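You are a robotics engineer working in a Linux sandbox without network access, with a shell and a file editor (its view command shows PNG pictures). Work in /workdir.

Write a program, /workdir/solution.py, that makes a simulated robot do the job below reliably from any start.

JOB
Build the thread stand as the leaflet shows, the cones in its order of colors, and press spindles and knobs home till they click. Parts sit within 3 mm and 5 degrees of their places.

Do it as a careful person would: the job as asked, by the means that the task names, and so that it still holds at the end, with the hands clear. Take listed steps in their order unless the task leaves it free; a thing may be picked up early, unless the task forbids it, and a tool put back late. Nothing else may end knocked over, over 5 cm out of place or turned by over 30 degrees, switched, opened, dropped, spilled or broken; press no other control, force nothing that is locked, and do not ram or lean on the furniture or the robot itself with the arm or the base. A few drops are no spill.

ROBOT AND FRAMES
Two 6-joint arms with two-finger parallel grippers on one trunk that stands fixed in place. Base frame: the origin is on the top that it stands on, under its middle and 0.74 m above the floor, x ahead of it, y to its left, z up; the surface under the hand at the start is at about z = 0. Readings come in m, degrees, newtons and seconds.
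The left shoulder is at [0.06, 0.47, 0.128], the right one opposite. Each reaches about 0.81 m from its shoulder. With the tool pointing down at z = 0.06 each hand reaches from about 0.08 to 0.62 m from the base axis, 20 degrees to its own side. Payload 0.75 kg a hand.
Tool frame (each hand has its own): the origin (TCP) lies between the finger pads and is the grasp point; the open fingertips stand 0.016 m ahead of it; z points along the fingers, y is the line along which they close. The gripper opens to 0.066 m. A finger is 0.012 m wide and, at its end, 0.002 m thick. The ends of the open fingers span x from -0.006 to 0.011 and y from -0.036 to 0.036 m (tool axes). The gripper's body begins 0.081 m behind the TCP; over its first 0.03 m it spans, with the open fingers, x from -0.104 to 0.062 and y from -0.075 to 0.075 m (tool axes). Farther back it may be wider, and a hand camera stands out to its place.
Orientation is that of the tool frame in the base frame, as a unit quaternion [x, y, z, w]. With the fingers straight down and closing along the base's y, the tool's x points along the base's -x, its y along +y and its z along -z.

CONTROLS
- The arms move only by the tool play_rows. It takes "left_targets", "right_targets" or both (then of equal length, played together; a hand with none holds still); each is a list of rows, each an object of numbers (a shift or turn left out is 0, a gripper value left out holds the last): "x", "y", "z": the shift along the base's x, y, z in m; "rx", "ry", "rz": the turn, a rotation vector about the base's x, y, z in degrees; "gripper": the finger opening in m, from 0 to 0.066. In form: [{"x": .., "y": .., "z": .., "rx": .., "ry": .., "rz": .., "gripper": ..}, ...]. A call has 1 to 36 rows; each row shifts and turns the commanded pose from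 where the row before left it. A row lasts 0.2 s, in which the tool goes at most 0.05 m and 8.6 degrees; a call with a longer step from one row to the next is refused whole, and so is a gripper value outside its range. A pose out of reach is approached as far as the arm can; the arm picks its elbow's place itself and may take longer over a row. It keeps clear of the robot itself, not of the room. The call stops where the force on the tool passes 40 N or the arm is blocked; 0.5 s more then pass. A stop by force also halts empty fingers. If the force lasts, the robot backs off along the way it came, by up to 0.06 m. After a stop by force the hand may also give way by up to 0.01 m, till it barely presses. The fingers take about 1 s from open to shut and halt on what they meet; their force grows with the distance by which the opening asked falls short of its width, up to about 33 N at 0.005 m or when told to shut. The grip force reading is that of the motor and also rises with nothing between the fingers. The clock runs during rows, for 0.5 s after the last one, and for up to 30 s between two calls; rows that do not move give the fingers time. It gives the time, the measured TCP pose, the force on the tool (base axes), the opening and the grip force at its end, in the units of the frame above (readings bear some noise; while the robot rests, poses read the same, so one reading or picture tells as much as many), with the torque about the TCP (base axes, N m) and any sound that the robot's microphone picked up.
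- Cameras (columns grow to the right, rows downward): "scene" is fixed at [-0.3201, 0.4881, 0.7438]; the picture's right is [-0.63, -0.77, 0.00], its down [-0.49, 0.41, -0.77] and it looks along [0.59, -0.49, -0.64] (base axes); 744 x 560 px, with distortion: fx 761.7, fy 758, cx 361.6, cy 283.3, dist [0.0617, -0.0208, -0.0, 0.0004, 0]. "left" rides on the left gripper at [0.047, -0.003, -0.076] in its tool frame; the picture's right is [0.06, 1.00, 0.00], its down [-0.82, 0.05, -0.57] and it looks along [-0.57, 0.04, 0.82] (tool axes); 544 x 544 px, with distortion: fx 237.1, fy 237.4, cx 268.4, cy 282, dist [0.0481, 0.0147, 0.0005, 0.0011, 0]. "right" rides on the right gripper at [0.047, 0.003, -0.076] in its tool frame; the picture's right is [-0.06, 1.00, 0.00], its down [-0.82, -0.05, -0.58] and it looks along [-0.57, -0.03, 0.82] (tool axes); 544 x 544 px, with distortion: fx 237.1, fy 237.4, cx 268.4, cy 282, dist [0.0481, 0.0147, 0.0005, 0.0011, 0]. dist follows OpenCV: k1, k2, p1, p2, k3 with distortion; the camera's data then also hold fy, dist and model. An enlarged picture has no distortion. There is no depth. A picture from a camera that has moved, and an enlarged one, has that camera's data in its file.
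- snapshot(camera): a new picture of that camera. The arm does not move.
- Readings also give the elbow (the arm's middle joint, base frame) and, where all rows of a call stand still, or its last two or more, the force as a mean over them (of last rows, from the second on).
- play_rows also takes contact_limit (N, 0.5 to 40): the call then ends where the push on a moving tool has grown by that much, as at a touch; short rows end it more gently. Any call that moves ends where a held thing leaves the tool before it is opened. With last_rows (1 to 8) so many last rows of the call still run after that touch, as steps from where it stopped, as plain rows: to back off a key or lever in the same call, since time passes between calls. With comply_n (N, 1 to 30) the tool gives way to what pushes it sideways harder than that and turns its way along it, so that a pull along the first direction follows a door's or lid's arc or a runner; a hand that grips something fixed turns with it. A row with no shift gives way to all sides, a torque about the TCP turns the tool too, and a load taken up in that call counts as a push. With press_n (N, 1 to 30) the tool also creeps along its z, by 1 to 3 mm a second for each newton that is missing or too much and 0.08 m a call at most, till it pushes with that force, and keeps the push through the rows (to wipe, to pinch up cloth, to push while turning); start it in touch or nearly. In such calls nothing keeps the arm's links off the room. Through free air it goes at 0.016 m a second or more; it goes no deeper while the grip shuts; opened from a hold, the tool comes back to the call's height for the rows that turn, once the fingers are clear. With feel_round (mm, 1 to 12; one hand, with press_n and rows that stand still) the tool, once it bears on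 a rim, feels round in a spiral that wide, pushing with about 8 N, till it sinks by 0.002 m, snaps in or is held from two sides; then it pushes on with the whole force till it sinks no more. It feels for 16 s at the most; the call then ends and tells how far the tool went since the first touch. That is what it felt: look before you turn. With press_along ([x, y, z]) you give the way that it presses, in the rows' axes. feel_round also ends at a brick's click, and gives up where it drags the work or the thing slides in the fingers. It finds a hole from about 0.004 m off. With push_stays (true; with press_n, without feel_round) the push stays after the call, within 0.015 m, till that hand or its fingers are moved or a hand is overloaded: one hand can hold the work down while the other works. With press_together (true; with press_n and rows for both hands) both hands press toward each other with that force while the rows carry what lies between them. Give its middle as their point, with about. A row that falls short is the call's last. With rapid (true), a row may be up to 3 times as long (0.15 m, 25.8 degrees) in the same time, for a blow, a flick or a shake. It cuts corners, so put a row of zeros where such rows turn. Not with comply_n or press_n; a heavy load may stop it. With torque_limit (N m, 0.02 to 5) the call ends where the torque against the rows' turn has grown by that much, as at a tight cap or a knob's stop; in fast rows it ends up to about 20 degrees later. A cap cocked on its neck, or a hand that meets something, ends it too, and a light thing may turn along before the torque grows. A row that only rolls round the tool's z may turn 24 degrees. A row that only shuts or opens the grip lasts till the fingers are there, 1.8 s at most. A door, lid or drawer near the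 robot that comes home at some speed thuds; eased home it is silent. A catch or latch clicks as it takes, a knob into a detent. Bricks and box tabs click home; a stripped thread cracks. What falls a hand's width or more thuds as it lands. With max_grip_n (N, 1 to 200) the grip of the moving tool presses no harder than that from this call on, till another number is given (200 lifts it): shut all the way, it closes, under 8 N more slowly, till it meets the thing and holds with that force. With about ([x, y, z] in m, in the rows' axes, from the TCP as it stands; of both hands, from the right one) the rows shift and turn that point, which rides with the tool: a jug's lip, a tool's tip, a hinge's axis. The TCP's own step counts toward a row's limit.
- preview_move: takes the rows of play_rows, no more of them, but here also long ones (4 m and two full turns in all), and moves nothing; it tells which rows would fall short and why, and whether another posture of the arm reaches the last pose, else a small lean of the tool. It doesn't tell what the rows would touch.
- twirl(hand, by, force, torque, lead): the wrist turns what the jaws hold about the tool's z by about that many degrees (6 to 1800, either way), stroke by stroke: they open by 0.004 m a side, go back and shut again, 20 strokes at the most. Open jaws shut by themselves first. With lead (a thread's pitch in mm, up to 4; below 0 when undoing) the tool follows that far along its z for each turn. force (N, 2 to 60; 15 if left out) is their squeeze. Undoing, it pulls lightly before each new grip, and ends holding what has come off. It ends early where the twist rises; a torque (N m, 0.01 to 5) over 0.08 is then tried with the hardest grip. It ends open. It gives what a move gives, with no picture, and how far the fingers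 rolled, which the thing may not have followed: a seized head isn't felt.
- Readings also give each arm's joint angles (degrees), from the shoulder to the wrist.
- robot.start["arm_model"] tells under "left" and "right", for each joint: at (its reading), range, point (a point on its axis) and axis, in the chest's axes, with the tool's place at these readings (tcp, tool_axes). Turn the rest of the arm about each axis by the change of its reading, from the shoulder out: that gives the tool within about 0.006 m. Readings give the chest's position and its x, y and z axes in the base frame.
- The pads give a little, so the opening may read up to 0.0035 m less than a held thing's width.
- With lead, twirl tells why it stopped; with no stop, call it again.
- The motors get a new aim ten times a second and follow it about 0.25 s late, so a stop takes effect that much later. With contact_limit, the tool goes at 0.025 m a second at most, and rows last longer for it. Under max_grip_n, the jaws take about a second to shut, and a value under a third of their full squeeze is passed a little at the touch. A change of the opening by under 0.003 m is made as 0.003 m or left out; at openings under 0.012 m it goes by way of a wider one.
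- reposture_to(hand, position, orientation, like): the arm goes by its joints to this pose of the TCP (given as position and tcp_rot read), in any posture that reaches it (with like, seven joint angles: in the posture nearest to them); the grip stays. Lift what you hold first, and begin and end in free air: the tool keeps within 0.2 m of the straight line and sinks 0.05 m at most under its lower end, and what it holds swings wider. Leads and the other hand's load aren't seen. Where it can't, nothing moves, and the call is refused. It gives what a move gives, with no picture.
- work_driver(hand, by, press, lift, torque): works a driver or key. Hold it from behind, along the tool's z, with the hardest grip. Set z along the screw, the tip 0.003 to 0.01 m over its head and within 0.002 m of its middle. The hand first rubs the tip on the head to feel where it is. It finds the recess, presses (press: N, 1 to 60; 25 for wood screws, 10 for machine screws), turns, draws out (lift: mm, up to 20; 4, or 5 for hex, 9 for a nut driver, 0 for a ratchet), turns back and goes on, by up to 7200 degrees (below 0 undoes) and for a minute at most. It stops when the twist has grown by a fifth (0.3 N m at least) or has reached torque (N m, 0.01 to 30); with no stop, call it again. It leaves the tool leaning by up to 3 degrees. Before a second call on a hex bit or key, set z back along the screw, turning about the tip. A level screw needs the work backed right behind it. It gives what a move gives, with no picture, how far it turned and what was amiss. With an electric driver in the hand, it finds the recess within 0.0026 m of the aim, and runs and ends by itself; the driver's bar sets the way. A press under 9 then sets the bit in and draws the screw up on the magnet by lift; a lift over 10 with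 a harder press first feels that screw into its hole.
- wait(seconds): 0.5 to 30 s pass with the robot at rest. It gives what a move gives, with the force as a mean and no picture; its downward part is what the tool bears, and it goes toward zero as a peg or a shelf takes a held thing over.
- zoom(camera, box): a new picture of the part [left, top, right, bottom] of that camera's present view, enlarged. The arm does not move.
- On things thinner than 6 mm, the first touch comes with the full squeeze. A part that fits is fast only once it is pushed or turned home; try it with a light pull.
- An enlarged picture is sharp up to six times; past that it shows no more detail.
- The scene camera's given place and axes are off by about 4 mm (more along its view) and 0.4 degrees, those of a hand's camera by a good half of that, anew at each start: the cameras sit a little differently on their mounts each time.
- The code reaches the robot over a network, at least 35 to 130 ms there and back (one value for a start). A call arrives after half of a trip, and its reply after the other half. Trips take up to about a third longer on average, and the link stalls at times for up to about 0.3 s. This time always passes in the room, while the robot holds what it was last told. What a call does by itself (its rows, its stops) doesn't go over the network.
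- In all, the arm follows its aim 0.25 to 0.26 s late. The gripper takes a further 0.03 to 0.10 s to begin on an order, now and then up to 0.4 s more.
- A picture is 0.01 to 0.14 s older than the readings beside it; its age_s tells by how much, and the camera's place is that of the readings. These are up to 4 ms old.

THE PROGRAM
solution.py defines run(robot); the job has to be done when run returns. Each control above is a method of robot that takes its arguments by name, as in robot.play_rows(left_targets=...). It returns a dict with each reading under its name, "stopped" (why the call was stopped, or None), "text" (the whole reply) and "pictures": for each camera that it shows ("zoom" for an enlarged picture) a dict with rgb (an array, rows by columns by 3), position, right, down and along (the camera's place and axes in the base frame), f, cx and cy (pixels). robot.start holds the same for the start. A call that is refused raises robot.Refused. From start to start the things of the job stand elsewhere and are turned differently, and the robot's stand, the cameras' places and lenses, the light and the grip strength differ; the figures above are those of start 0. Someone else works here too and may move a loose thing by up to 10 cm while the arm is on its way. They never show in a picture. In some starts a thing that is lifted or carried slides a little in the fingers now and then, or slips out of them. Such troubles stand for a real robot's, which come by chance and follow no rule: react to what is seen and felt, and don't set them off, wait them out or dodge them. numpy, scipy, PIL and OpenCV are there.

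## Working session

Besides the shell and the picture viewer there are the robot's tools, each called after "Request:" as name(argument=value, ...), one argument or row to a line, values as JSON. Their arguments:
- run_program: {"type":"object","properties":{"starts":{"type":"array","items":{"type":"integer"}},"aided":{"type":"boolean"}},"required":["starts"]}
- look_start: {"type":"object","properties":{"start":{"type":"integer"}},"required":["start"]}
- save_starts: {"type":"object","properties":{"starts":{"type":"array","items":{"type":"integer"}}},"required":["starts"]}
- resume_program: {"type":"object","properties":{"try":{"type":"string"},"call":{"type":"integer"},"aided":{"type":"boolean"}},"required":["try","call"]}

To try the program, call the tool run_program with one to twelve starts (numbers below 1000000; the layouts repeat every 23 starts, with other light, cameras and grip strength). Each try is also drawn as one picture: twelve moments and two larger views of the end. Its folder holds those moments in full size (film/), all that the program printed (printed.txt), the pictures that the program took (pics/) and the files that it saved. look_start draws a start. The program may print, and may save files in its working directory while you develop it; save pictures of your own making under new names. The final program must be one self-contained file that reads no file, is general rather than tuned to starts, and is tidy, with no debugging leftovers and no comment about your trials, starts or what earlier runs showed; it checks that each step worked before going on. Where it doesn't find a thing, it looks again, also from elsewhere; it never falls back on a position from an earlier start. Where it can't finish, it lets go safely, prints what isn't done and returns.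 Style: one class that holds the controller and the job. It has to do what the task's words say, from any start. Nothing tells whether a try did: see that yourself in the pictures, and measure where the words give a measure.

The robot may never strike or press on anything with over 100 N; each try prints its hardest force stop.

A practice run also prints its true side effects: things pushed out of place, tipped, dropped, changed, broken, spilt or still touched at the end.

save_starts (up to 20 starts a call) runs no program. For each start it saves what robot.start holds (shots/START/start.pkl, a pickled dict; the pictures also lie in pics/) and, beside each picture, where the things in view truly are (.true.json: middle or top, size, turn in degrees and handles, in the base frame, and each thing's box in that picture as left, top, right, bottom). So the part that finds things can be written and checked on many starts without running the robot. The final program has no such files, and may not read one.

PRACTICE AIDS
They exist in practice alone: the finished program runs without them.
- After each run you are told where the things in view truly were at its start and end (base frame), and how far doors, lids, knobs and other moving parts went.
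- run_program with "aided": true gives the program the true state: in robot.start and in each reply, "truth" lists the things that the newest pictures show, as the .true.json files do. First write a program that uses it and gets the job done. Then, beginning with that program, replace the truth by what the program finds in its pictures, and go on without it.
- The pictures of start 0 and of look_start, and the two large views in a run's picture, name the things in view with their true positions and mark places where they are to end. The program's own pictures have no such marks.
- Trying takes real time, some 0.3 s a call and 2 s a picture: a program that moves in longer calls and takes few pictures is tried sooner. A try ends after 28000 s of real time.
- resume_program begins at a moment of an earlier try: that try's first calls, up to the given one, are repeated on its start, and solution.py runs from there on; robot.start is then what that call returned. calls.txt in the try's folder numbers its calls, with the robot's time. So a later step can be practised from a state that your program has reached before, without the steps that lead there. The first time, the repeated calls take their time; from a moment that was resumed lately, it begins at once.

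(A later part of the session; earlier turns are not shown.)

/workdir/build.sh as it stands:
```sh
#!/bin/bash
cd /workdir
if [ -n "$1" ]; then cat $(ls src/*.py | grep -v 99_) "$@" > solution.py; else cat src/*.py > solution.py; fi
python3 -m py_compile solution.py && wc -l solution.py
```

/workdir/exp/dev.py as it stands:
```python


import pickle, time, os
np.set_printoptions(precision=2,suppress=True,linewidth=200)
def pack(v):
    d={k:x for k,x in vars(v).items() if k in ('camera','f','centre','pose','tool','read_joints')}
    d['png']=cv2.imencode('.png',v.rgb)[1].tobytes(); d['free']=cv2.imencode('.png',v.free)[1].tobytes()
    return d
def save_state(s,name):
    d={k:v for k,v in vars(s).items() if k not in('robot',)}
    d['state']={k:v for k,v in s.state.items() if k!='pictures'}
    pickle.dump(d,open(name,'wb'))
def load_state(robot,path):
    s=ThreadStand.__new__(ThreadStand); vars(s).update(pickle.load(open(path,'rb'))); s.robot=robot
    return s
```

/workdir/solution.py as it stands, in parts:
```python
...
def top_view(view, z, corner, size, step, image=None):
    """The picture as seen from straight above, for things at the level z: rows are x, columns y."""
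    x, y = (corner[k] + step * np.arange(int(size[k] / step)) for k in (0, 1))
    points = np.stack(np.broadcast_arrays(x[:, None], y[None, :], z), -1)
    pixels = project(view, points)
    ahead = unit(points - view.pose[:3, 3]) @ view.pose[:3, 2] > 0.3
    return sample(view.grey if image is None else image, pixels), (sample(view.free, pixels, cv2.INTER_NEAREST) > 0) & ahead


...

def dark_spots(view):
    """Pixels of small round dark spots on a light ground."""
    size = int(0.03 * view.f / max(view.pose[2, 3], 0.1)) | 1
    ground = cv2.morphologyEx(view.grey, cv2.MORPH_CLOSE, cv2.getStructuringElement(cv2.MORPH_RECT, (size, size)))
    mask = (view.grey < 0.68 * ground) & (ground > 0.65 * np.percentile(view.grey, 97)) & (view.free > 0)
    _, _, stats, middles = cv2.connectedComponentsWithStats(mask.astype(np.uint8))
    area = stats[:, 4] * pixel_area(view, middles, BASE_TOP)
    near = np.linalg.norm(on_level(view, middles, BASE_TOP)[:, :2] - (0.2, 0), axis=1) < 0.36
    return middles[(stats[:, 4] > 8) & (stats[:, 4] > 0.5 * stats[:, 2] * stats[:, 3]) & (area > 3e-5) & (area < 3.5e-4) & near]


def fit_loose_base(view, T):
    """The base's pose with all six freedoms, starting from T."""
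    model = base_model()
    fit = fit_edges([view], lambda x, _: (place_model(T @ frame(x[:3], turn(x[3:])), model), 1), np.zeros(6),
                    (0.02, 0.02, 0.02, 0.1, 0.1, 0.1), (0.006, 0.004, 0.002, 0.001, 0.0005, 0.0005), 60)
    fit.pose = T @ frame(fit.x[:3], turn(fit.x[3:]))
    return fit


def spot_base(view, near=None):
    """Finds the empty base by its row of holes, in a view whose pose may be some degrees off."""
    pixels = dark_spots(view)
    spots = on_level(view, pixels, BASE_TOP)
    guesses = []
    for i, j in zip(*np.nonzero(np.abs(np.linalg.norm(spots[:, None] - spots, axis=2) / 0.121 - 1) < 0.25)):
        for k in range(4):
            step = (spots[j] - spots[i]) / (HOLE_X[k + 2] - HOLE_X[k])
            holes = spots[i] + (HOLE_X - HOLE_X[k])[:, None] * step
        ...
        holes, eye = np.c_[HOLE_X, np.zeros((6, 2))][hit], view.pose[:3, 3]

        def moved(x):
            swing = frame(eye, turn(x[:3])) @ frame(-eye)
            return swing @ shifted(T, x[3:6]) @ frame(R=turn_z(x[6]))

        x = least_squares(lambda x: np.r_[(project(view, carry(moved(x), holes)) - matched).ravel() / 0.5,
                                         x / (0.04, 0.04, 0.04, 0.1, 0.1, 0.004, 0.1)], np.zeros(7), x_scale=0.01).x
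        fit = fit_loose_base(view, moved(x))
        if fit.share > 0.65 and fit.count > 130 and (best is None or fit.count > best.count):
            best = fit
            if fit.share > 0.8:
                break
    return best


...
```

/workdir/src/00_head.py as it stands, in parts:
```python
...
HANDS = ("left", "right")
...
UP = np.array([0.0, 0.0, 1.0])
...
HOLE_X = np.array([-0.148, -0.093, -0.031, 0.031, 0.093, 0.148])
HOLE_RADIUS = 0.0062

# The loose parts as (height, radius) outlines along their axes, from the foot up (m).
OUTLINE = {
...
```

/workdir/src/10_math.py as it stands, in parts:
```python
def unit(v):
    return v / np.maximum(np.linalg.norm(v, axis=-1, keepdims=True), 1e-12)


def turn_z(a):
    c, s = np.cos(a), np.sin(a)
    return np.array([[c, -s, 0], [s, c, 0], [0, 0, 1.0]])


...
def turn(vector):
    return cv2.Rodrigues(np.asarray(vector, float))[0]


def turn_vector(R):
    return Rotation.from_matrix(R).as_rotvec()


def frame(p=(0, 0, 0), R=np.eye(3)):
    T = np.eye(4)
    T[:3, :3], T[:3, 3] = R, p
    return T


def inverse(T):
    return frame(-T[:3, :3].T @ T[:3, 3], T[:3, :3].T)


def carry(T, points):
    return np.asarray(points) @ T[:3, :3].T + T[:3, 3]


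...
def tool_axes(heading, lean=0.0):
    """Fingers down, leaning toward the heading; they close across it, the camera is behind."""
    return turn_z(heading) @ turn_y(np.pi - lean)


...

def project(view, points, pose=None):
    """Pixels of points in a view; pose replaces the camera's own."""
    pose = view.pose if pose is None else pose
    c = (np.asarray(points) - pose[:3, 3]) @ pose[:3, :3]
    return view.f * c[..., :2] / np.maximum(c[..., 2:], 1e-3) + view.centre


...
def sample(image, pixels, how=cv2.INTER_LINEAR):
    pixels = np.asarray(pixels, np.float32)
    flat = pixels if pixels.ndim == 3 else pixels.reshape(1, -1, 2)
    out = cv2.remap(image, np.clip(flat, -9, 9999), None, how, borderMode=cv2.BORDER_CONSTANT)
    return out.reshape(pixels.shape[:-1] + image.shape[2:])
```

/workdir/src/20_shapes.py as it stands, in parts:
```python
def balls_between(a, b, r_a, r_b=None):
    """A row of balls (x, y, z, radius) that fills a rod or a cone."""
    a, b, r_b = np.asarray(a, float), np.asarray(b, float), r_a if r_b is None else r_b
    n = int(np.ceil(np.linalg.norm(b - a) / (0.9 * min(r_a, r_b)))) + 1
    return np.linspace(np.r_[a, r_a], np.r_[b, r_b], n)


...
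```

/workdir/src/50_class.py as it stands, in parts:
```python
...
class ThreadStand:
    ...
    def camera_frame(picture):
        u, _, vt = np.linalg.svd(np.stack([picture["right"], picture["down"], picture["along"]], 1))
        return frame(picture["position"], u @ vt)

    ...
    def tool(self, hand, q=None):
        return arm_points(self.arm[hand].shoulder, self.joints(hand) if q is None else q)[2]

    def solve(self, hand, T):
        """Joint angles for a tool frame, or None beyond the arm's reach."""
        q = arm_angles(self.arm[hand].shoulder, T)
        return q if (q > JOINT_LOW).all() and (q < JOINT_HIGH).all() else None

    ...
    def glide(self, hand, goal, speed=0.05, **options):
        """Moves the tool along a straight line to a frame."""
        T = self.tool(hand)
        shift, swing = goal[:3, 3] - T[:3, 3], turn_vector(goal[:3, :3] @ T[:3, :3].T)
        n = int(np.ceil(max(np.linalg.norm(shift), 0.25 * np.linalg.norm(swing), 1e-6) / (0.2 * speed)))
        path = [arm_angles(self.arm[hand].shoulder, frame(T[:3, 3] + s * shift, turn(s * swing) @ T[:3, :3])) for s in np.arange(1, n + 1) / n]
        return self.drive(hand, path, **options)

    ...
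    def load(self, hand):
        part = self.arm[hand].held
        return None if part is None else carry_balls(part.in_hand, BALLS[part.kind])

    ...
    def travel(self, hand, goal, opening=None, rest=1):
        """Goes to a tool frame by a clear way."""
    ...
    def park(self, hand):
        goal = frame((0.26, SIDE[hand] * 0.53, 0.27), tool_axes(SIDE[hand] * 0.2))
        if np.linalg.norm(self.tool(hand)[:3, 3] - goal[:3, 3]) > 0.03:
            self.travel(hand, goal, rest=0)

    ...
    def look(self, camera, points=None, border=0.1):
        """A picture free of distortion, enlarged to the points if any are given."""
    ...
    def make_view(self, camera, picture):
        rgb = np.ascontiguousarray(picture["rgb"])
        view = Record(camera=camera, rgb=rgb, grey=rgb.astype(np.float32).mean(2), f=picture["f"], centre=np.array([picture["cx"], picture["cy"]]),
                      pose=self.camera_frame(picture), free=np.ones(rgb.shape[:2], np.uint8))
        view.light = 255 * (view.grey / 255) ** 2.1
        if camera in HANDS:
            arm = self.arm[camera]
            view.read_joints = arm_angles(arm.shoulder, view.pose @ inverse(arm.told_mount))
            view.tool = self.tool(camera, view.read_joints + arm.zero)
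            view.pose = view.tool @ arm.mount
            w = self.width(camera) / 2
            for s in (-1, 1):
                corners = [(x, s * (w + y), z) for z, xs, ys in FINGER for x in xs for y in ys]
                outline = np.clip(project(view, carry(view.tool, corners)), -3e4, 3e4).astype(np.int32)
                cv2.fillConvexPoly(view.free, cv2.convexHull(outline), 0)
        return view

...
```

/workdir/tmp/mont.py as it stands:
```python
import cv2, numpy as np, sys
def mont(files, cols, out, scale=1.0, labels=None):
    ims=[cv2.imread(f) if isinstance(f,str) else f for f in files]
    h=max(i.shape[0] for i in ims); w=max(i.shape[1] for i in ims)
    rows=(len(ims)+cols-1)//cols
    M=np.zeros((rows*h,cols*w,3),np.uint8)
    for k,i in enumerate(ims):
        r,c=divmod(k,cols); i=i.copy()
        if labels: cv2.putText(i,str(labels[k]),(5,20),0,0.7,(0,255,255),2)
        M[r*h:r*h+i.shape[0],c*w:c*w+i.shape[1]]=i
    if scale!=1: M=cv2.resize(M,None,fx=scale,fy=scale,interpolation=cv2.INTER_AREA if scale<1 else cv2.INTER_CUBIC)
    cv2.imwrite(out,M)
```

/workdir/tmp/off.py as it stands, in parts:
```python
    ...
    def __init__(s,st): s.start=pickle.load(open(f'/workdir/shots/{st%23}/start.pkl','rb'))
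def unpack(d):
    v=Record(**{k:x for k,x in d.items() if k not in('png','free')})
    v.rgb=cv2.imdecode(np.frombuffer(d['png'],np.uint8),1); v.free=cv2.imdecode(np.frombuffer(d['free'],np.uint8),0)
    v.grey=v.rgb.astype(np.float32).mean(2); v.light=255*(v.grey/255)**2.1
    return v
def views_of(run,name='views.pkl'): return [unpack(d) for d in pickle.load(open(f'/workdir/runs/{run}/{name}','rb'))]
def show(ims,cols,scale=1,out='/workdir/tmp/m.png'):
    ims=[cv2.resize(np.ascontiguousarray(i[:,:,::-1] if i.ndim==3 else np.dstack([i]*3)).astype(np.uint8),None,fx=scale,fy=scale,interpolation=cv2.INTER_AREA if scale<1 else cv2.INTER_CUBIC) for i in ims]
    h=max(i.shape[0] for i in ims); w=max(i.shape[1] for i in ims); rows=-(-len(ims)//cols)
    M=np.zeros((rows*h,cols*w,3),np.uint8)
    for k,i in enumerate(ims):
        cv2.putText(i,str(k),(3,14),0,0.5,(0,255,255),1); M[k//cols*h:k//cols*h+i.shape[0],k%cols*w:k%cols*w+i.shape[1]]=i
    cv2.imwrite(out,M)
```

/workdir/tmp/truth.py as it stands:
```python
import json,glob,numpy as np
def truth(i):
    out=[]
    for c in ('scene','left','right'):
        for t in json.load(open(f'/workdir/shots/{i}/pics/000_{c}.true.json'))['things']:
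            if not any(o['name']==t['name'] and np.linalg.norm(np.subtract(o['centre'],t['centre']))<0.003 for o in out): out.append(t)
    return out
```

View /workdir/tmp/m.png

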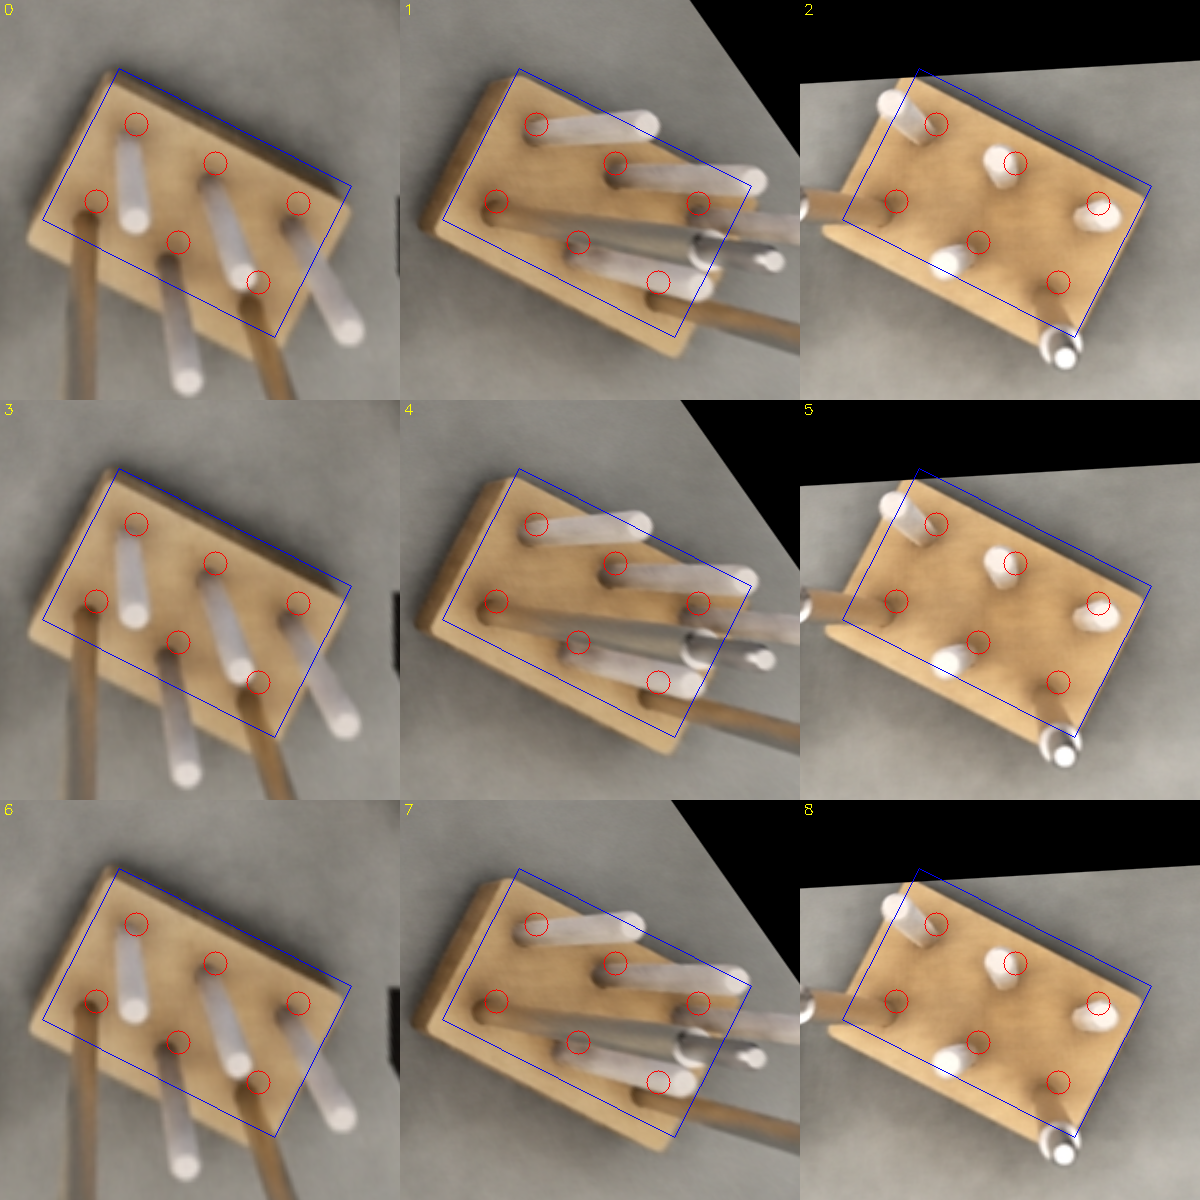

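```bash
cd /workdir && cat >> exp/dev.py <<'E'
def resume(robot,run,name='state.pkl'):
    s=load_state(robot,f'/workdir/runs/{run}/{name}'); s.state=robot.start; s.views=[]
    return s
def snap(s,cam,points=None,border=0.1):
    v=s.look(cam,points,border); s.views.append(pack(v)); pickle.dump(s.views,open('views.pkl','wb')); return v
def around(p,r,h=0): return [np.add(p,d) for d in ((r,0,0),(-r,0,0),(0,r,0),(0,-r,0),(r,0,h),(-r,0,h),(0,r,h),(0,-r,h))]
def info(s,h): 
    st=s.state
    return f"t{st['t']:.1f} p{s.tool(h)[:3,3]*1e3} F{np.array(st[h+'_ft_force'])} w{st[h+'_grip_width']*1e3:.1f} g{st[h+'_finger_force']} stop={st['stopped']}"
E
cat > exp/t3.py <<'E'
def run(robot):
    s=resume(robot,'012_start0')
    off=carry(s.base,(0,-.006,0))-(0.269,0.007,0.021); print(off*1e3)
    P=lambda *p: np.array(p)+off
    s.fixtures['rack']=balls_between(P(0.242,0.284,0.05),P(0.242,0.284,0.1),0.085)
    for p,r,h in ((P(0.418,-0.273,0),0.026,0.01),(P(0.255,-0.258,0),0.024,0.07),(P(0.499,-0.273,0),0.012,0.02),(P(0.449,-0.1,0.012),0.04,0.01)):
        s.travel('right',frame(p+(-0.02,0,h+0.07),tool_axes(0)),rest=2)
        snap(s,'right',around(p,r,h))
    s.park('right')
    s.travel('left',frame(P(0.24,0.28,0.24),tool_axes(np.radians(-27))),rest=2)
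    snap(s,'left',around(P(0.242,0.284,0.02),0.07,0.1),0.05)
    snap(s,'left',around(P(0.281,0.314,0.14),0.01,0.036))
    del s.fixtures['rack']
    sp=P(0.222,0.293,0.101)
    R=tool_axes(np.radians(-27))
    s.glide('left',frame(sp+(0,0,0.15),R),0.1,opening=0.03)
    s.glide('left',frame(sp+(0,0,0.035),R),0.1,rest=2)
    snap(s,'left',around(sp,0.012,-0.08))
    save_state(s,'state.pkl')
    print(s.state.keys()); print(s.state['text'])
E
./build.sh exp/dev.py exp/t3.py
```

```text
738 solution.py
```

Request:
resume_program(
  try="012_start0",
  call=75,
)

```text
start 0: the program ran to its end; ended at 158 s after 15 calls; force stops 0; side effects: none; picture: runs/013_start0/film.png
truly, at the start (base frame, m): thread stand base middle [0.269, 0.007, 0.011], turned -92.0 degrees; felt pad middle [0.379, -0.1, 0.005], turned 95.0 degrees; embroidery cone middle [0.373, 0.015, 0.035], turned 2.0 degrees; felt pad middle [0.424, -0.404, 0.005], turned -24.0 degrees; embroidery cone middle [0.104, 0.11, 0.035], turned 20.0 degrees; felt pad middle [0.418, -0.273, 0.005], turned 145.0 degrees; embroidery cone middle [0.393, -0.185, 0.035], turned -100.0 degrees; felt pad middle [0.02, -0.132, 0.005], turned 139.0 degrees; embroidery cone middle [0.255, -0.258, 0.035], turned 167.0 degrees; thread guide bar middle [0.449, 0.023, 0.017], turned -87.0 degrees; guide post middle [0.281, 0.314, 0.091], turned -117.0 degrees; guide post middle [0.241, 0.233, 0.091], turned -117.0 degrees; spindle middle [0.242, 0.334, 0.053], turned -117.0 degrees; spindle middle [0.222, 0.293, 0.053], turned -117.0 degrees; spindle middle [0.202, 0.253, 0.053], turned -117.0 degrees; spindle middle [0.261, 0.274, 0.053], turned -117.0 degrees
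truly, at the end (base frame, m): thread stand base middle [0.269, 0.007, 0.011], turned -92.0 degrees; felt pad middle [0.379, -0.1, 0.005], turned 95.0 degrees; embroidery cone middle [0.373, 0.015, 0.035], turned 2.0 degrees; felt pad middle [0.424, -0.404, 0.005], turned -24.0 degrees; embroidery cone middle [0.104, 0.11, 0.035], turned 20.0 degrees; felt pad middle [0.418, -0.273, 0.005], turned 145.0 degrees; embroidery cone middle [0.393, -0.185, 0.035], turned -100.0 degrees; felt pad middle [0.02, -0.132, 0.005], turned 139.0 degrees; embroidery cone middle [0.255, -0.258, 0.035], turned 167.0 degrees; thread guide bar middle [0.449, 0.023, 0.017], turned -87.0 degrees; guide post middle [0.281, 0.314, 0.091], turned -117.0 degrees; guide post middle [0.241, 0.233, 0.091], turned -117.0 degrees; spindle middle [0.242, 0.334, 0.053], turned -117.0 degrees; spindle middle [0.222, 0.293, 0.053], turned -117.0 degrees; spindle middle [0.202, 0.253, 0.053], turned -117.0 degrees; spindle middle [0.261, 0.274, 0.053], turned -117.0 degrees
[ 1.69 -5.96  0.  ]
dict_keys(['stopped', 'text', 't', 'left_position', 'left_tcp_rot', 'left_ft_force', 'left_mean force', 'left_moment', 'left_grip_width', 'left_finger_force', 'left_joint angles', 'left_elbow', 'right_position', 'right_tcp_rot', 'right_ft_force', 'right_mean force', 'right_moment', 'right_grip_width', 'right_finger_force', 'right_joint angles', 'right_elbow', "left joints allow a turn about the tool's z of", 'chest position', 'chest axes', 'pictures'])
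t: 157.6
left_position: [0.2177, 0.2984, 0.1345]
left_tcp_rot: [0.227, 0.974, 0.014, -0.024]
left_ft_force: [1.2, -0.3, 3.5]
left_mean force: [1.81, 0.08, 3.67]
left_moment: [0.12, 0.04, -0.03]
left_grip_width: 0.03
left_finger_force: 0.0
left_joint angles: [47.2, -18.7, 0.0, 127.6, 0.2, 74.2, 20.9]
left_elbow: [0.033, 0.499, 0.4309]
right_position: [0.2698, -0.526, 0.2789]
right_tcp_rot: [0.085, 0.996, 0.002, 0.027]
right_ft_force: [4.9, -0.2, 2.5]
right_mean force: [4.36, 0.23, 2.34]
right_moment: [-0.08, -0.06, -0.09]
right_grip_width: 0.0659
right_finger_force: 0.0
right_joint angles: [-15.6, -27.9, 0.0, 106.9, 0.8, 98.1, -5.7]
right_elbow: [-0.024, -0.4462, 0.4209]
left joints allow a turn about the tool's z of: [190.0, -150.0]
chest position: [0.0002, 0.0, 0.128]
chest axes: [[1.0, 0.0, 0.0], [0.0, 1.0, 0.0], [0.0, 0.0, 1.0]]
```

```bash
cd /workdir && python3 - <<'E'
exec(open('/workdir/tmp/off.py').read())
show([v.rgb for v in views_of('013_start0')],4,0.85)
E
```

```text
(no output)
```

View /workdir/tmp/m.png

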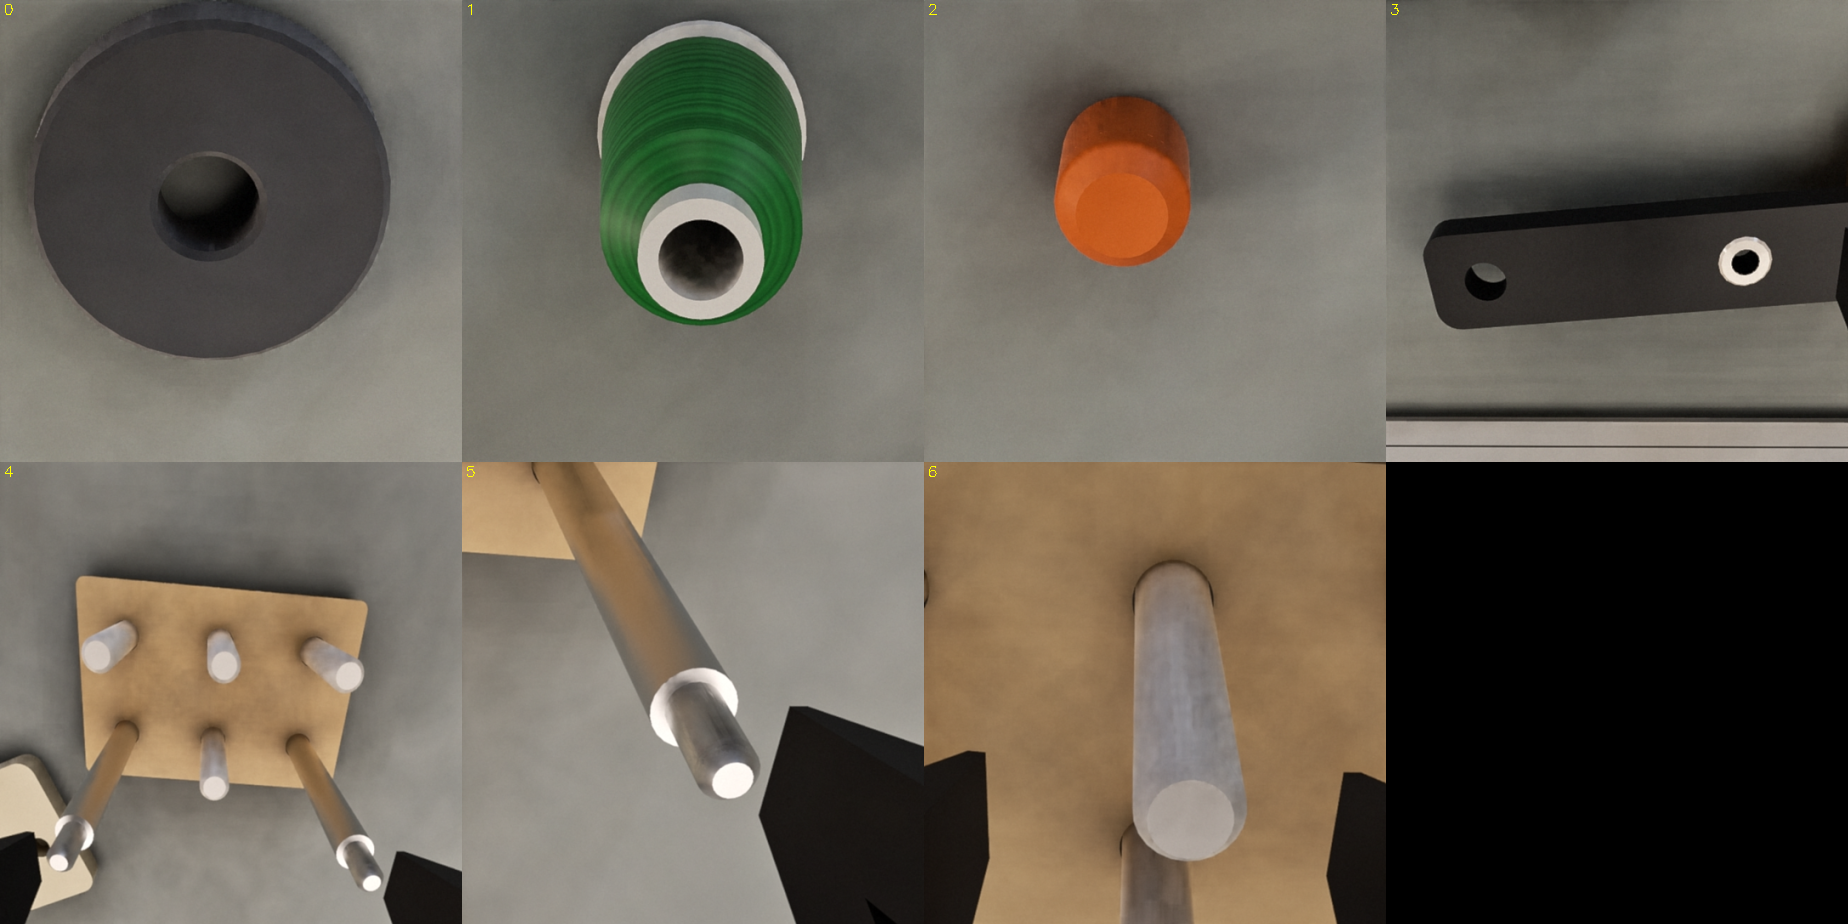

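```bash
cd /workdir && cp src/30_vision.py tmp/30_old.py && cat > src/30_vision.py <<'E'


def edge(points, across, along, sign):
    """Rows of an edge model. sign: 1 if brighter toward across, -1 if darker, 0 if not known."""
    points = np.asarray(points, float)
    return np.c_[points, np.broadcast_to(across, points.shape), np.broadcast_to(along, points.shape), np.full(len(points), sign)]


def line_edge(a, b, n, across, sign=1):
    return edge(np.linspace(a, b, n), across, unit(np.subtract(b, a)), sign)


def ring_edge(middle, radius, n, sign=1):
    a = np.arange(n) * 2 * np.pi / n
    out = np.c_[np.cos(a), np.sin(a), np.zeros(n)]
    return edge(middle + radius * out, out, np.cross(UP, out), sign)


def slab_edge(x, y, z, corner, spacing, sign):
    """The outline of a level rectangle, without its corners; across points outward."""
    nx, ny = (int((hi - lo - 2 * corner) / spacing) + 2 for lo, hi in (x, y))
    return np.concatenate([line_edge((x[0] + corner, y[k], z), (x[1] - corner, y[k], z), nx, (0, 2 * k - 1, 0), sign) for k in (0, 1)]
                          + [line_edge((x[k], y[0] + corner, z), (x[k], y[1] - corner, z), ny, (2 * k - 1, 0, 0), sign) for k in (0, 1)])


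def base_edges(holes=range(6)):
    return np.concatenate([slab_edge((-0.168, 0.168), (-0.048, 0.036), 0, 0.01, 0.005, -1),
                           slab_edge((-0.12, 0.12), (-0.045, -0.03), 0.0003, 0.002, 0.005, 1)]
                          + [ring_edge((HOLE_X[k], 0, 0), HOLE_RADIUS, 24) for k in holes])


def turned_edges(kind, eye):
    """The rims and the sides of a turned part that show from the eye, all in the part's own frame."""
    shape = TURNED[kind]
    outline = np.array(shape.outline) / 1000
    edges = [ring_edge((0, 0, z / 1000), r / 1000, 36, sign) for z, r, sign in shape.rims]
    for (z0, r0), (z1, r1) in zip(outline, outline[1:]):
        if z1 - z0 > 0.007:
            cosine = (r0 + (r1 - r0) * (eye[2] - z0) / (z1 - z0)) / max(np.hypot(eye[0], eye[1]), 1e-6)
            for side in (-1, 1) if abs(cosine) < 0.97 else ():
                out = turn_z(np.arctan2(eye[1], eye[0]) + side * np.arccos(cosine))[:, 0]
                edges.append(line_edge(r0 * out + z0 * UP, r1 * out + z1 * UP, int(np.sqrt(z1 - z0) * 100), out, 0))
    edges = np.concatenate(edges)
    ahead = edges[:, None, :3] + unit(eye - edges[:, :3])[:, None] * np.geomspace(0.001, 0.18, 30)[:, None]
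    radius = np.hypot(ahead[..., 0], ahead[..., 1])
    inside = (radius < np.interp(ahead[..., 2], *outline.T, left=0, right=0) - 1e-4) & (radius > shape.bore / 1000 + 1e-4)
    return edges[~inside.any(1)]


def trace_edges(view, T, edges, reach):
    """Seeks each edge of a model placed at T across its projection, up to reach pixels away."""
    points = carry(T, edges[:, :3])
    at = project(view, points)
    across, along = (project(view, points + 1e-4 * edges[:, k:k + 3] @ T[:3, :3].T) - at for k in (3, 6))
    along = unit(along)
    normal = np.c_[-along[:, 1], along[:, 0]]
    normal *= np.sign((across * normal).sum(1) + 1e-12)[:, None]
    steps = np.arange(-reach - 1.0, reach + 1.01, 0.5)
    spots = at[:, None] + normal[:, None] * steps[:, None]
    colours = np.maximum(sum(sample(view.colours, spots + k * along[:, None], cv2.INTER_CUBIC) for k in (-1, 0, 1)) / 3, 0)

    def slopes(profile):
        rise, sign = profile[:, 2:] - profile[:, :-2], edges[:, 9:]
        return np.where(sign == 0, np.sqrt((rise ** 2).mean(2)), sign * rise.mean(2))

    slope = slopes(colours ** GAMMA)
    row, k = np.arange(len(at)), np.clip(slope.argmax(1), 1, slope.shape[1] - 2)
    a, b, c = slope[row, k - 1], slope[row, k], slope[row, k + 1]
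    found = at + normal * (steps[k + 1] + 0.5 * np.clip(0.5 * (a - c) / np.minimum(a - 2 * b + c, -1e-9), -1, 1))[:, None]
    size = np.array(view.free.shape[::-1])
    shown = (at > 3).all(1) & (at < size - 4).all(1) & (sample(view.free, at, cv2.INTER_NEAREST) > 0)
    shown &= unit(points - view.pose[:3, 3]) @ view.pose[:3, 2] > 0.2
    strong = (slopes(colours)[row, k] > 3 + 2.5 * view.grain) & (b >= a) & (b >= c)
    inside = (found > 2).all(1) & (found < size - 3).all(1) & (sample(view.free, found, cv2.INTER_NEAREST) > 0)
    good = shown & strong & inside
    return Record(view=view, points=edges[good, :3], pixels=found[good], normal=normal[good], shown=int(shown.sum()))


def fit_pose(views, edges_for, T, spread, reaches, pivot=(0, 0, 0), carrier=None):
    """Fits a thing's pose to the edges in the views, starting from T.

    edges_for(eye) gives its edge model. spread tells how far it may be off: along and about its own axes,
    turning about the pivot. reaches are the search widths (m). With carrier(view), T is relative to that frame."""
    spread, x = np.asarray(spread, float), np.zeros(6)
    free = np.diag(spread)[spread > 0]

    def pose(x, view=None):
        P = T @ frame(x[:3] + pivot, turn(x[3:])) @ frame(np.negative(pivot))
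        return carrier(view) @ P if carrier and view else P

    def misses(x):
        return np.concatenate([((project(e.view, carry(pose(x, e.view), e.points)) - e.pixels) * e.normal).sum(1) for e in seen])

    for reach in reaches:
        seen, noise = [], []
        for view in views:
            P = pose(x, view)
            edges = edges_for(carry(inverse(P), view.pose[:3, 3]))
            scale = view.f / np.median(np.abs((carry(P, edges[:, :3]) - view.pose[:3, 3]) @ view.pose[:3, 2]))
            seen.append(trace_edges(view, P, edges, np.clip(reach * scale, 1.5, 60)))
            noise += [max(0.3, reach * scale / 6)] * len(seen[-1].points)
        if len(noise) < 10:
            return Record(pose=T, share=0.0, count=0, shown=sum(e.shown for e in seen), cover=np.diag(spread ** 2))
        noise = np.array(noise)
        for _ in range(3):
            miss = misses(x)
            J = np.stack([(misses(x + 1e-3 * d) - miss) / 1e-3 for d in free], 1)
            step = np.zeros(len(free))
            for _ in range(6):
                weight = 0.25 / (noise ** 2 + (miss + J @ step) ** 2)
                H = J.T @ (J * weight[:, None]) + np.eye(len(free))
                step = -np.linalg.solve(H, J.T @ (weight * miss) + x[spread > 0] / spread[spread > 0])
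            x = x + step @ free
            if np.abs(J @ step).max() < 0.5:
                break
    count, shown = int((np.abs(misses(x)) < np.maximum(0.7, 2 * noise)).sum()), sum(e.shown for e in seen)
    return Record(pose=pose(x), share=count / shown, count=count, shown=shown, cover=free.T @ np.linalg.inv(H) @ free)


def top_view(view, z, corner, size, step, image):
    """The picture as seen from straight above, for things at the level z: rows are x, columns y."""
    x, y = (corner[k] + step * np.arange(int(size[k] / step)) for k in (0, 1))
    points = np.stack(np.broadcast_arrays(x[:, None], y[None, :], z), -1)
    pixels = project(view, points)
    ahead = unit(points - view.pose[:3, 3]) @ view.pose[:3, 2] > 0.3
    return sample(image, pixels), (sample(view.free, pixels, cv2.INTER_NEAREST) > 0) & ahead


def level_pose(x, z):
    return frame((x[0], x[1], z), turn_z(x[2]))


E
python3 - <<'E'
old=open('/workdir/tmp/30_old.py').read()
s=open('/workdir/src/30_vision.py').read()
rest=old[old.index("def dark_spots"):]
a=rest.index("def fit_loose_base"); b=rest.index("def spot_base")
rest=rest[:a]+rest[b:]
rest=rest.replace("fit = fit_loose_base(view, moved(x))","fit = fit_pose([view], lambda _: base_edges(), moved(x), (0.02, 0.02, 0.02, 0.1, 0.1, 0.1), (0.006, 0.004, 0.002, 0.001, 0.0005, 0.0005))")
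open('/workdir/src/30_vision.py','w').write(s+rest)
p='/workdir/src/00_head.py'; s=open(p).read()
s=s[:s.index("# The loose parts as")]+'''GAMMA = 2.1

# The turned parts, in mm from the foot up: outline (z, r), bore radius and rims (z, r, 1 if brighter outside).
TURNED = {
    "spindle": Record(outline=((0, 4.5), (2.5, 6), (93.5, 6), (96, 4.5)), bore=-1,
                      rims=((2.5, 6, 0), (93.5, 6, 0), (96, 4.5, 0))),
    "post": Record(outline=((0, 4.5), (2.5, 6), (151, 6), (151.01, 4), (168, 4), (171, 2.2)), bore=-1,
                   rims=((2.5, 6, 0), (151, 6, -1), (171, 2.2, -1))),
    "pad": Record(outline=((0, 24), (9.5, 24), (10, 23.5)), bore=6.6,
                  rims=((0, 24, 1), (9.5, 24, 1), (10, 7.7, 0), (9, 6.6, 0))),
    "cone": Record(outline=((0, 22), (3, 22), (3.01, 20), (58, 16), (64, 9.5), (70, 9.5)), bore=6.4,
                   rims=((3, 22, -1), (3, 20, 1), (58, 16, 0), (70, 9.5, -1), (70, 6.4, 1))),
    "knob": Record(outline=((0, 9), (17, 9), (20, 6)), bore=-1,
                   rims=((0, 9, 0), (17, 9, 0), (20, 6, 0))),
}
'''
open(p,'w').write(s)
p='/workdir/src/50_class.py'; s=open(p).read()
a=s.index("        rgb = np.ascontiguousarray"); b=s.index("        if camera in HANDS:\n            arm = self.arm[camera]\n            view.read")
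s=s[:a]+'''        view = new_view(picture["rgb"])
        view.camera, view.f, view.centre, view.pose = camera, picture["f"], np.array([picture["cx"], picture["cy"]]), self.camera_frame(picture)
'''+s[b:]
open(p,'w').write(s)
p='/workdir/src/10_math.py'; s=open(p).read()
s=s.replace('''def project(''','''def new_view(rgb):
    colours = np.ascontiguousarray(rgb, np.float32)
    grey = colours.mean(2)
    return Record(colours=colours, grey=grey, grain=float(np.abs(np.diff(cv2.blur(grey, (1, 3)), axis=1)).clip(0, 4).mean()),
                  free=np.ones(grey.shape, np.uint8))


def project(''')
open(p,'w').write(s)
p='/workdir/tmp/off.py'; s=open(p).read()
a=s.index("def unpack"); b=s.index("def views_of")
s=s[:a]+'''def unpack(d):
    rgb=cv2.imdecode(np.frombuffer(d['png'],np.uint8),1)
    v=new_view(rgb); v.rgb=rgb; vars(v).update({k:x for k,x in d.items() if k not in('png','free')})
    v.free=cv2.imdecode(np.frombuffer(d['free'],np.uint8),0)
    return v
def draw(v,T,edges,im=None,col=(255,0,0)):
    im=v.colours.astype(np.uint8) if im is None else im
    if callable(edges): edges=edges(carry(inverse(T),v.pose[:3,3]))
    for p in project(v,carry(T,edges[:,:3])):
        if np.abs(p).max()<2000: cv2.circle(im,(int(p[0]*16),int(p[1]*16)),12,col,-1,cv2.LINE_AA,4)
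    return im
'''+s[b:]
open(p,'w').write(s)
p='/workdir/exp/dev.py'; s=open(p).read()
s=s.replace("cv2.imencode('.png',v.rgb)","cv2.imencode('.png',v.colours.astype(np.uint8))")
open(p,'w').write(s)
E
cat > tmp/a.py <<'E'
exec(open('/workdir/tmp/off.py').read())
import time
vs=views_of('013_start0')
off=np.array([1.69,-5.96,0])/1e3
ims=[]
for k,kind,p in((0,'pad',(.418,-.273,0)),(1,'cone',(.255,-.258,0)),(2,'knob',(.499,-.273,0)),(5,'post',(.281,.314,.005)),(6,'spindle',(.222,.293,.005))):
    t=time.time()
    E=lambda eye:turned_edges(kind,eye)
    f=fit_pose([vs[k]],E,frame(p+off),(0.005,0.005,0.0003,0.01*(k>2),0.01*(k>2),0),(0.005,0.003,0.0015,0.0007,0.0004))
    print(kind,(f.pose[:3,3]-p-off)*1e3,f.pose[:2,2]*57,round(f.share,2),f.count,vs[k].grain,time.time()-t)
    ims.append(draw(vs[k],f.pose,E))
show(ims,3,1.1)
E
python3 tmp/a.py
```

```text
pad [-7.32 -2.18 -0.55] [0. 0.] 0.51 63 1.0367631912231445 0.022150754928588867
cone [-6.34  1.7   0.04] [0. 0.] 0.27 52 1.1211448907852173 0.02062678337097168
knob [-0.29 -4.83  0.01] [0. 0.] 0.09 11 0.9750881791114807 0.016728878021240234
post [ 4.73 -0.11  0.02] [0.21 0.17] 0.86 121 0.7619062662124634 0.023949623107910156
spindle [4.71 2.17 0.51] [ 0.09 -0.02] 0.66 100 0.8055089712142944 0.023180007934570312
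```

View /workdir/tmp/m.png

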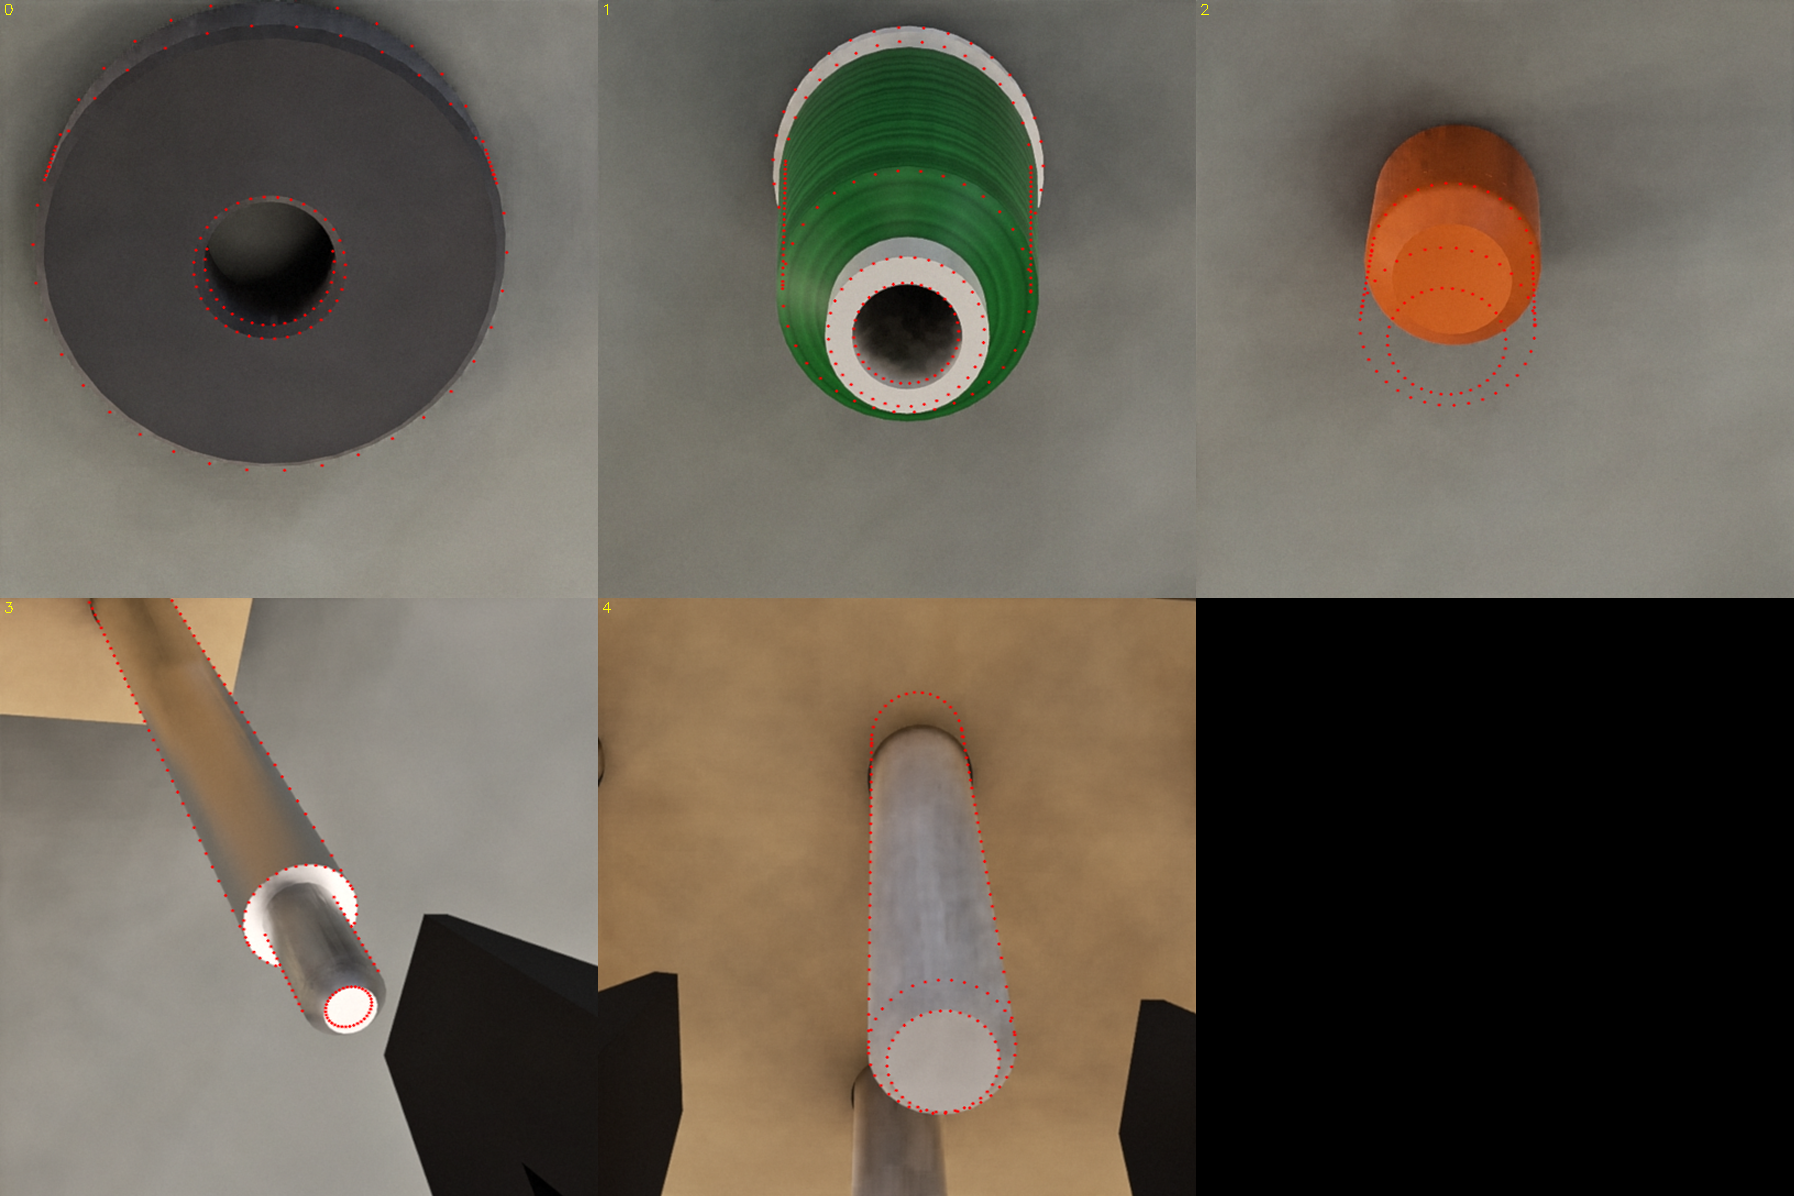

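```bash
cd /workdir && cat > tmp/a.py <<'E'
exec(open('/workdir/tmp/off.py').read())
for st in (0,3,6):
    d=pickle.load(open(f'runs/012_start{st}/state.pkl','rb'))
    t=truth(st)[0]; B=d['base']
    print(st,(carry(B,(0,-.006,0))-t['centre'])[:2]*1e3,np.degrees(np.arctan2(B[1,0],B[0,0])),t['yaw'])
    for h in HANDS:
        a=d['arm'][h]; M=inverse(a.told_mount)@a.mount
        print('  ',h,a.shoulder,np.degrees(a.zero),M[:3,3]*1e3,np.degrees(turn_vector(M[:3,:3])))
    if st==0: print(d['misses'])
E
python3 tmp/a.py
```

```text
0 [ 1.69 -5.96] -92.7742167612232 -92.0
   left [0.06 0.47 0.13] [-1.29  0.12 -0.4   0.3  -2.22 -0.15] [-0.28 -3.38  2.44] [-0.09 -0.08 -0.06]
   right [ 0.06 -0.47  0.13] [-1.51  0.21  0.08  0.55  2.31  0.09] [ 3.01  0.64 -2.76] [-0.2   0.07  0.03]
[[ 0.6  -0.52 -0.33  1.42 -0.31  1.44]
 [ 0.18 -0.34 -0.71  0.7   0.11 -0.17]
 [ 0.41 -1.26 -0.19  1.25  0.36  0.35]
 [ 1.17  0.91  0.83  1.33 -0.29  0.58]
 [-1.56  0.   -0.04  1.8   0.78 -0.76]
 [-0.19  2.06  0.7   1.23  0.64 -0.4 ]
 [-0.4  -0.38 -1.55 -0.99  2.43  0.29]
 [-2.7   0.98 -0.41  2.6   1.17 -1.07]
 [ 1.94 -0.86  1.85 -0.76 -0.17  0.68]
 [ 1.13 -0.68  0.51  0.45  0.01  2.22]
 [ 1.62  0.83  0.04 -0.15  1.08  0.35]
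 [-0.89 -0.17  1.44  3.25  1.51 -1.44]
 [ 0.36 -0.8   0.73 -1.16  0.25  0.75]
 [-0.69 -0.83  0.54 -1.23 -0.59 -0.38]
 [-1.21 -0.85  0.66  0.09  0.96  0.03]
 [ 0.95 -2.06 -0.25 -0.46 -0.44 -0.07]
 [-0.71  2.54  0.24  0.54  0.59 -0.81]
 [ 2.75  0.76 -2.03  0.84 -0.22 -1.71]
 [-0.01 -1.3  -0.39 -1.97  0.86 -0.19]
 [ 0.9   0.55 -0.64 -1.67  1.97  0.49]
 [-2.03  0.6  -0.18 -0.56  0.62 -0.53]
 [ 0.06  1.54  0.8  -0.99  0.42  0.77]
 [ 0.3  -0.08 -0.87 -0.95  0.38 -0.06]
 [-2.28  0.23  0.07 -0.56  0.12 -1.28]]
3 [1.23 0.14] -89.8171369546796 -90.0
   left [0.06 0.47 0.13] [ 0.74  0.04  0.54 -1.13 -0.11  1.58] [1.35 0.5  0.69] [-0.25  0.13  0.12]
   right [ 0.06 -0.47  0.13] [ 1.26 -0.04 -0.18 -2.22 -1.09  1.88] [0.22 0.51 1.84] [ 0.12 -0.21 -0.09]
6 [ 1.35 -0.22] 101.24832392767834 101.0
   left [0.06 0.47 0.13] [ 0.99 -0.34  0.22 -2.4  -0.12 -1.8 ] [ 0.98 -1.74  4.2 ] [-0.29  0.28  0.12]
   right [ 0.06 -0.47  0.13] [-0.32  0.23 -0.29  1.05  0.12 -0.2 ] [-0.28  1.12 -1.69] [-0.14 -0.17 -0.12]
```

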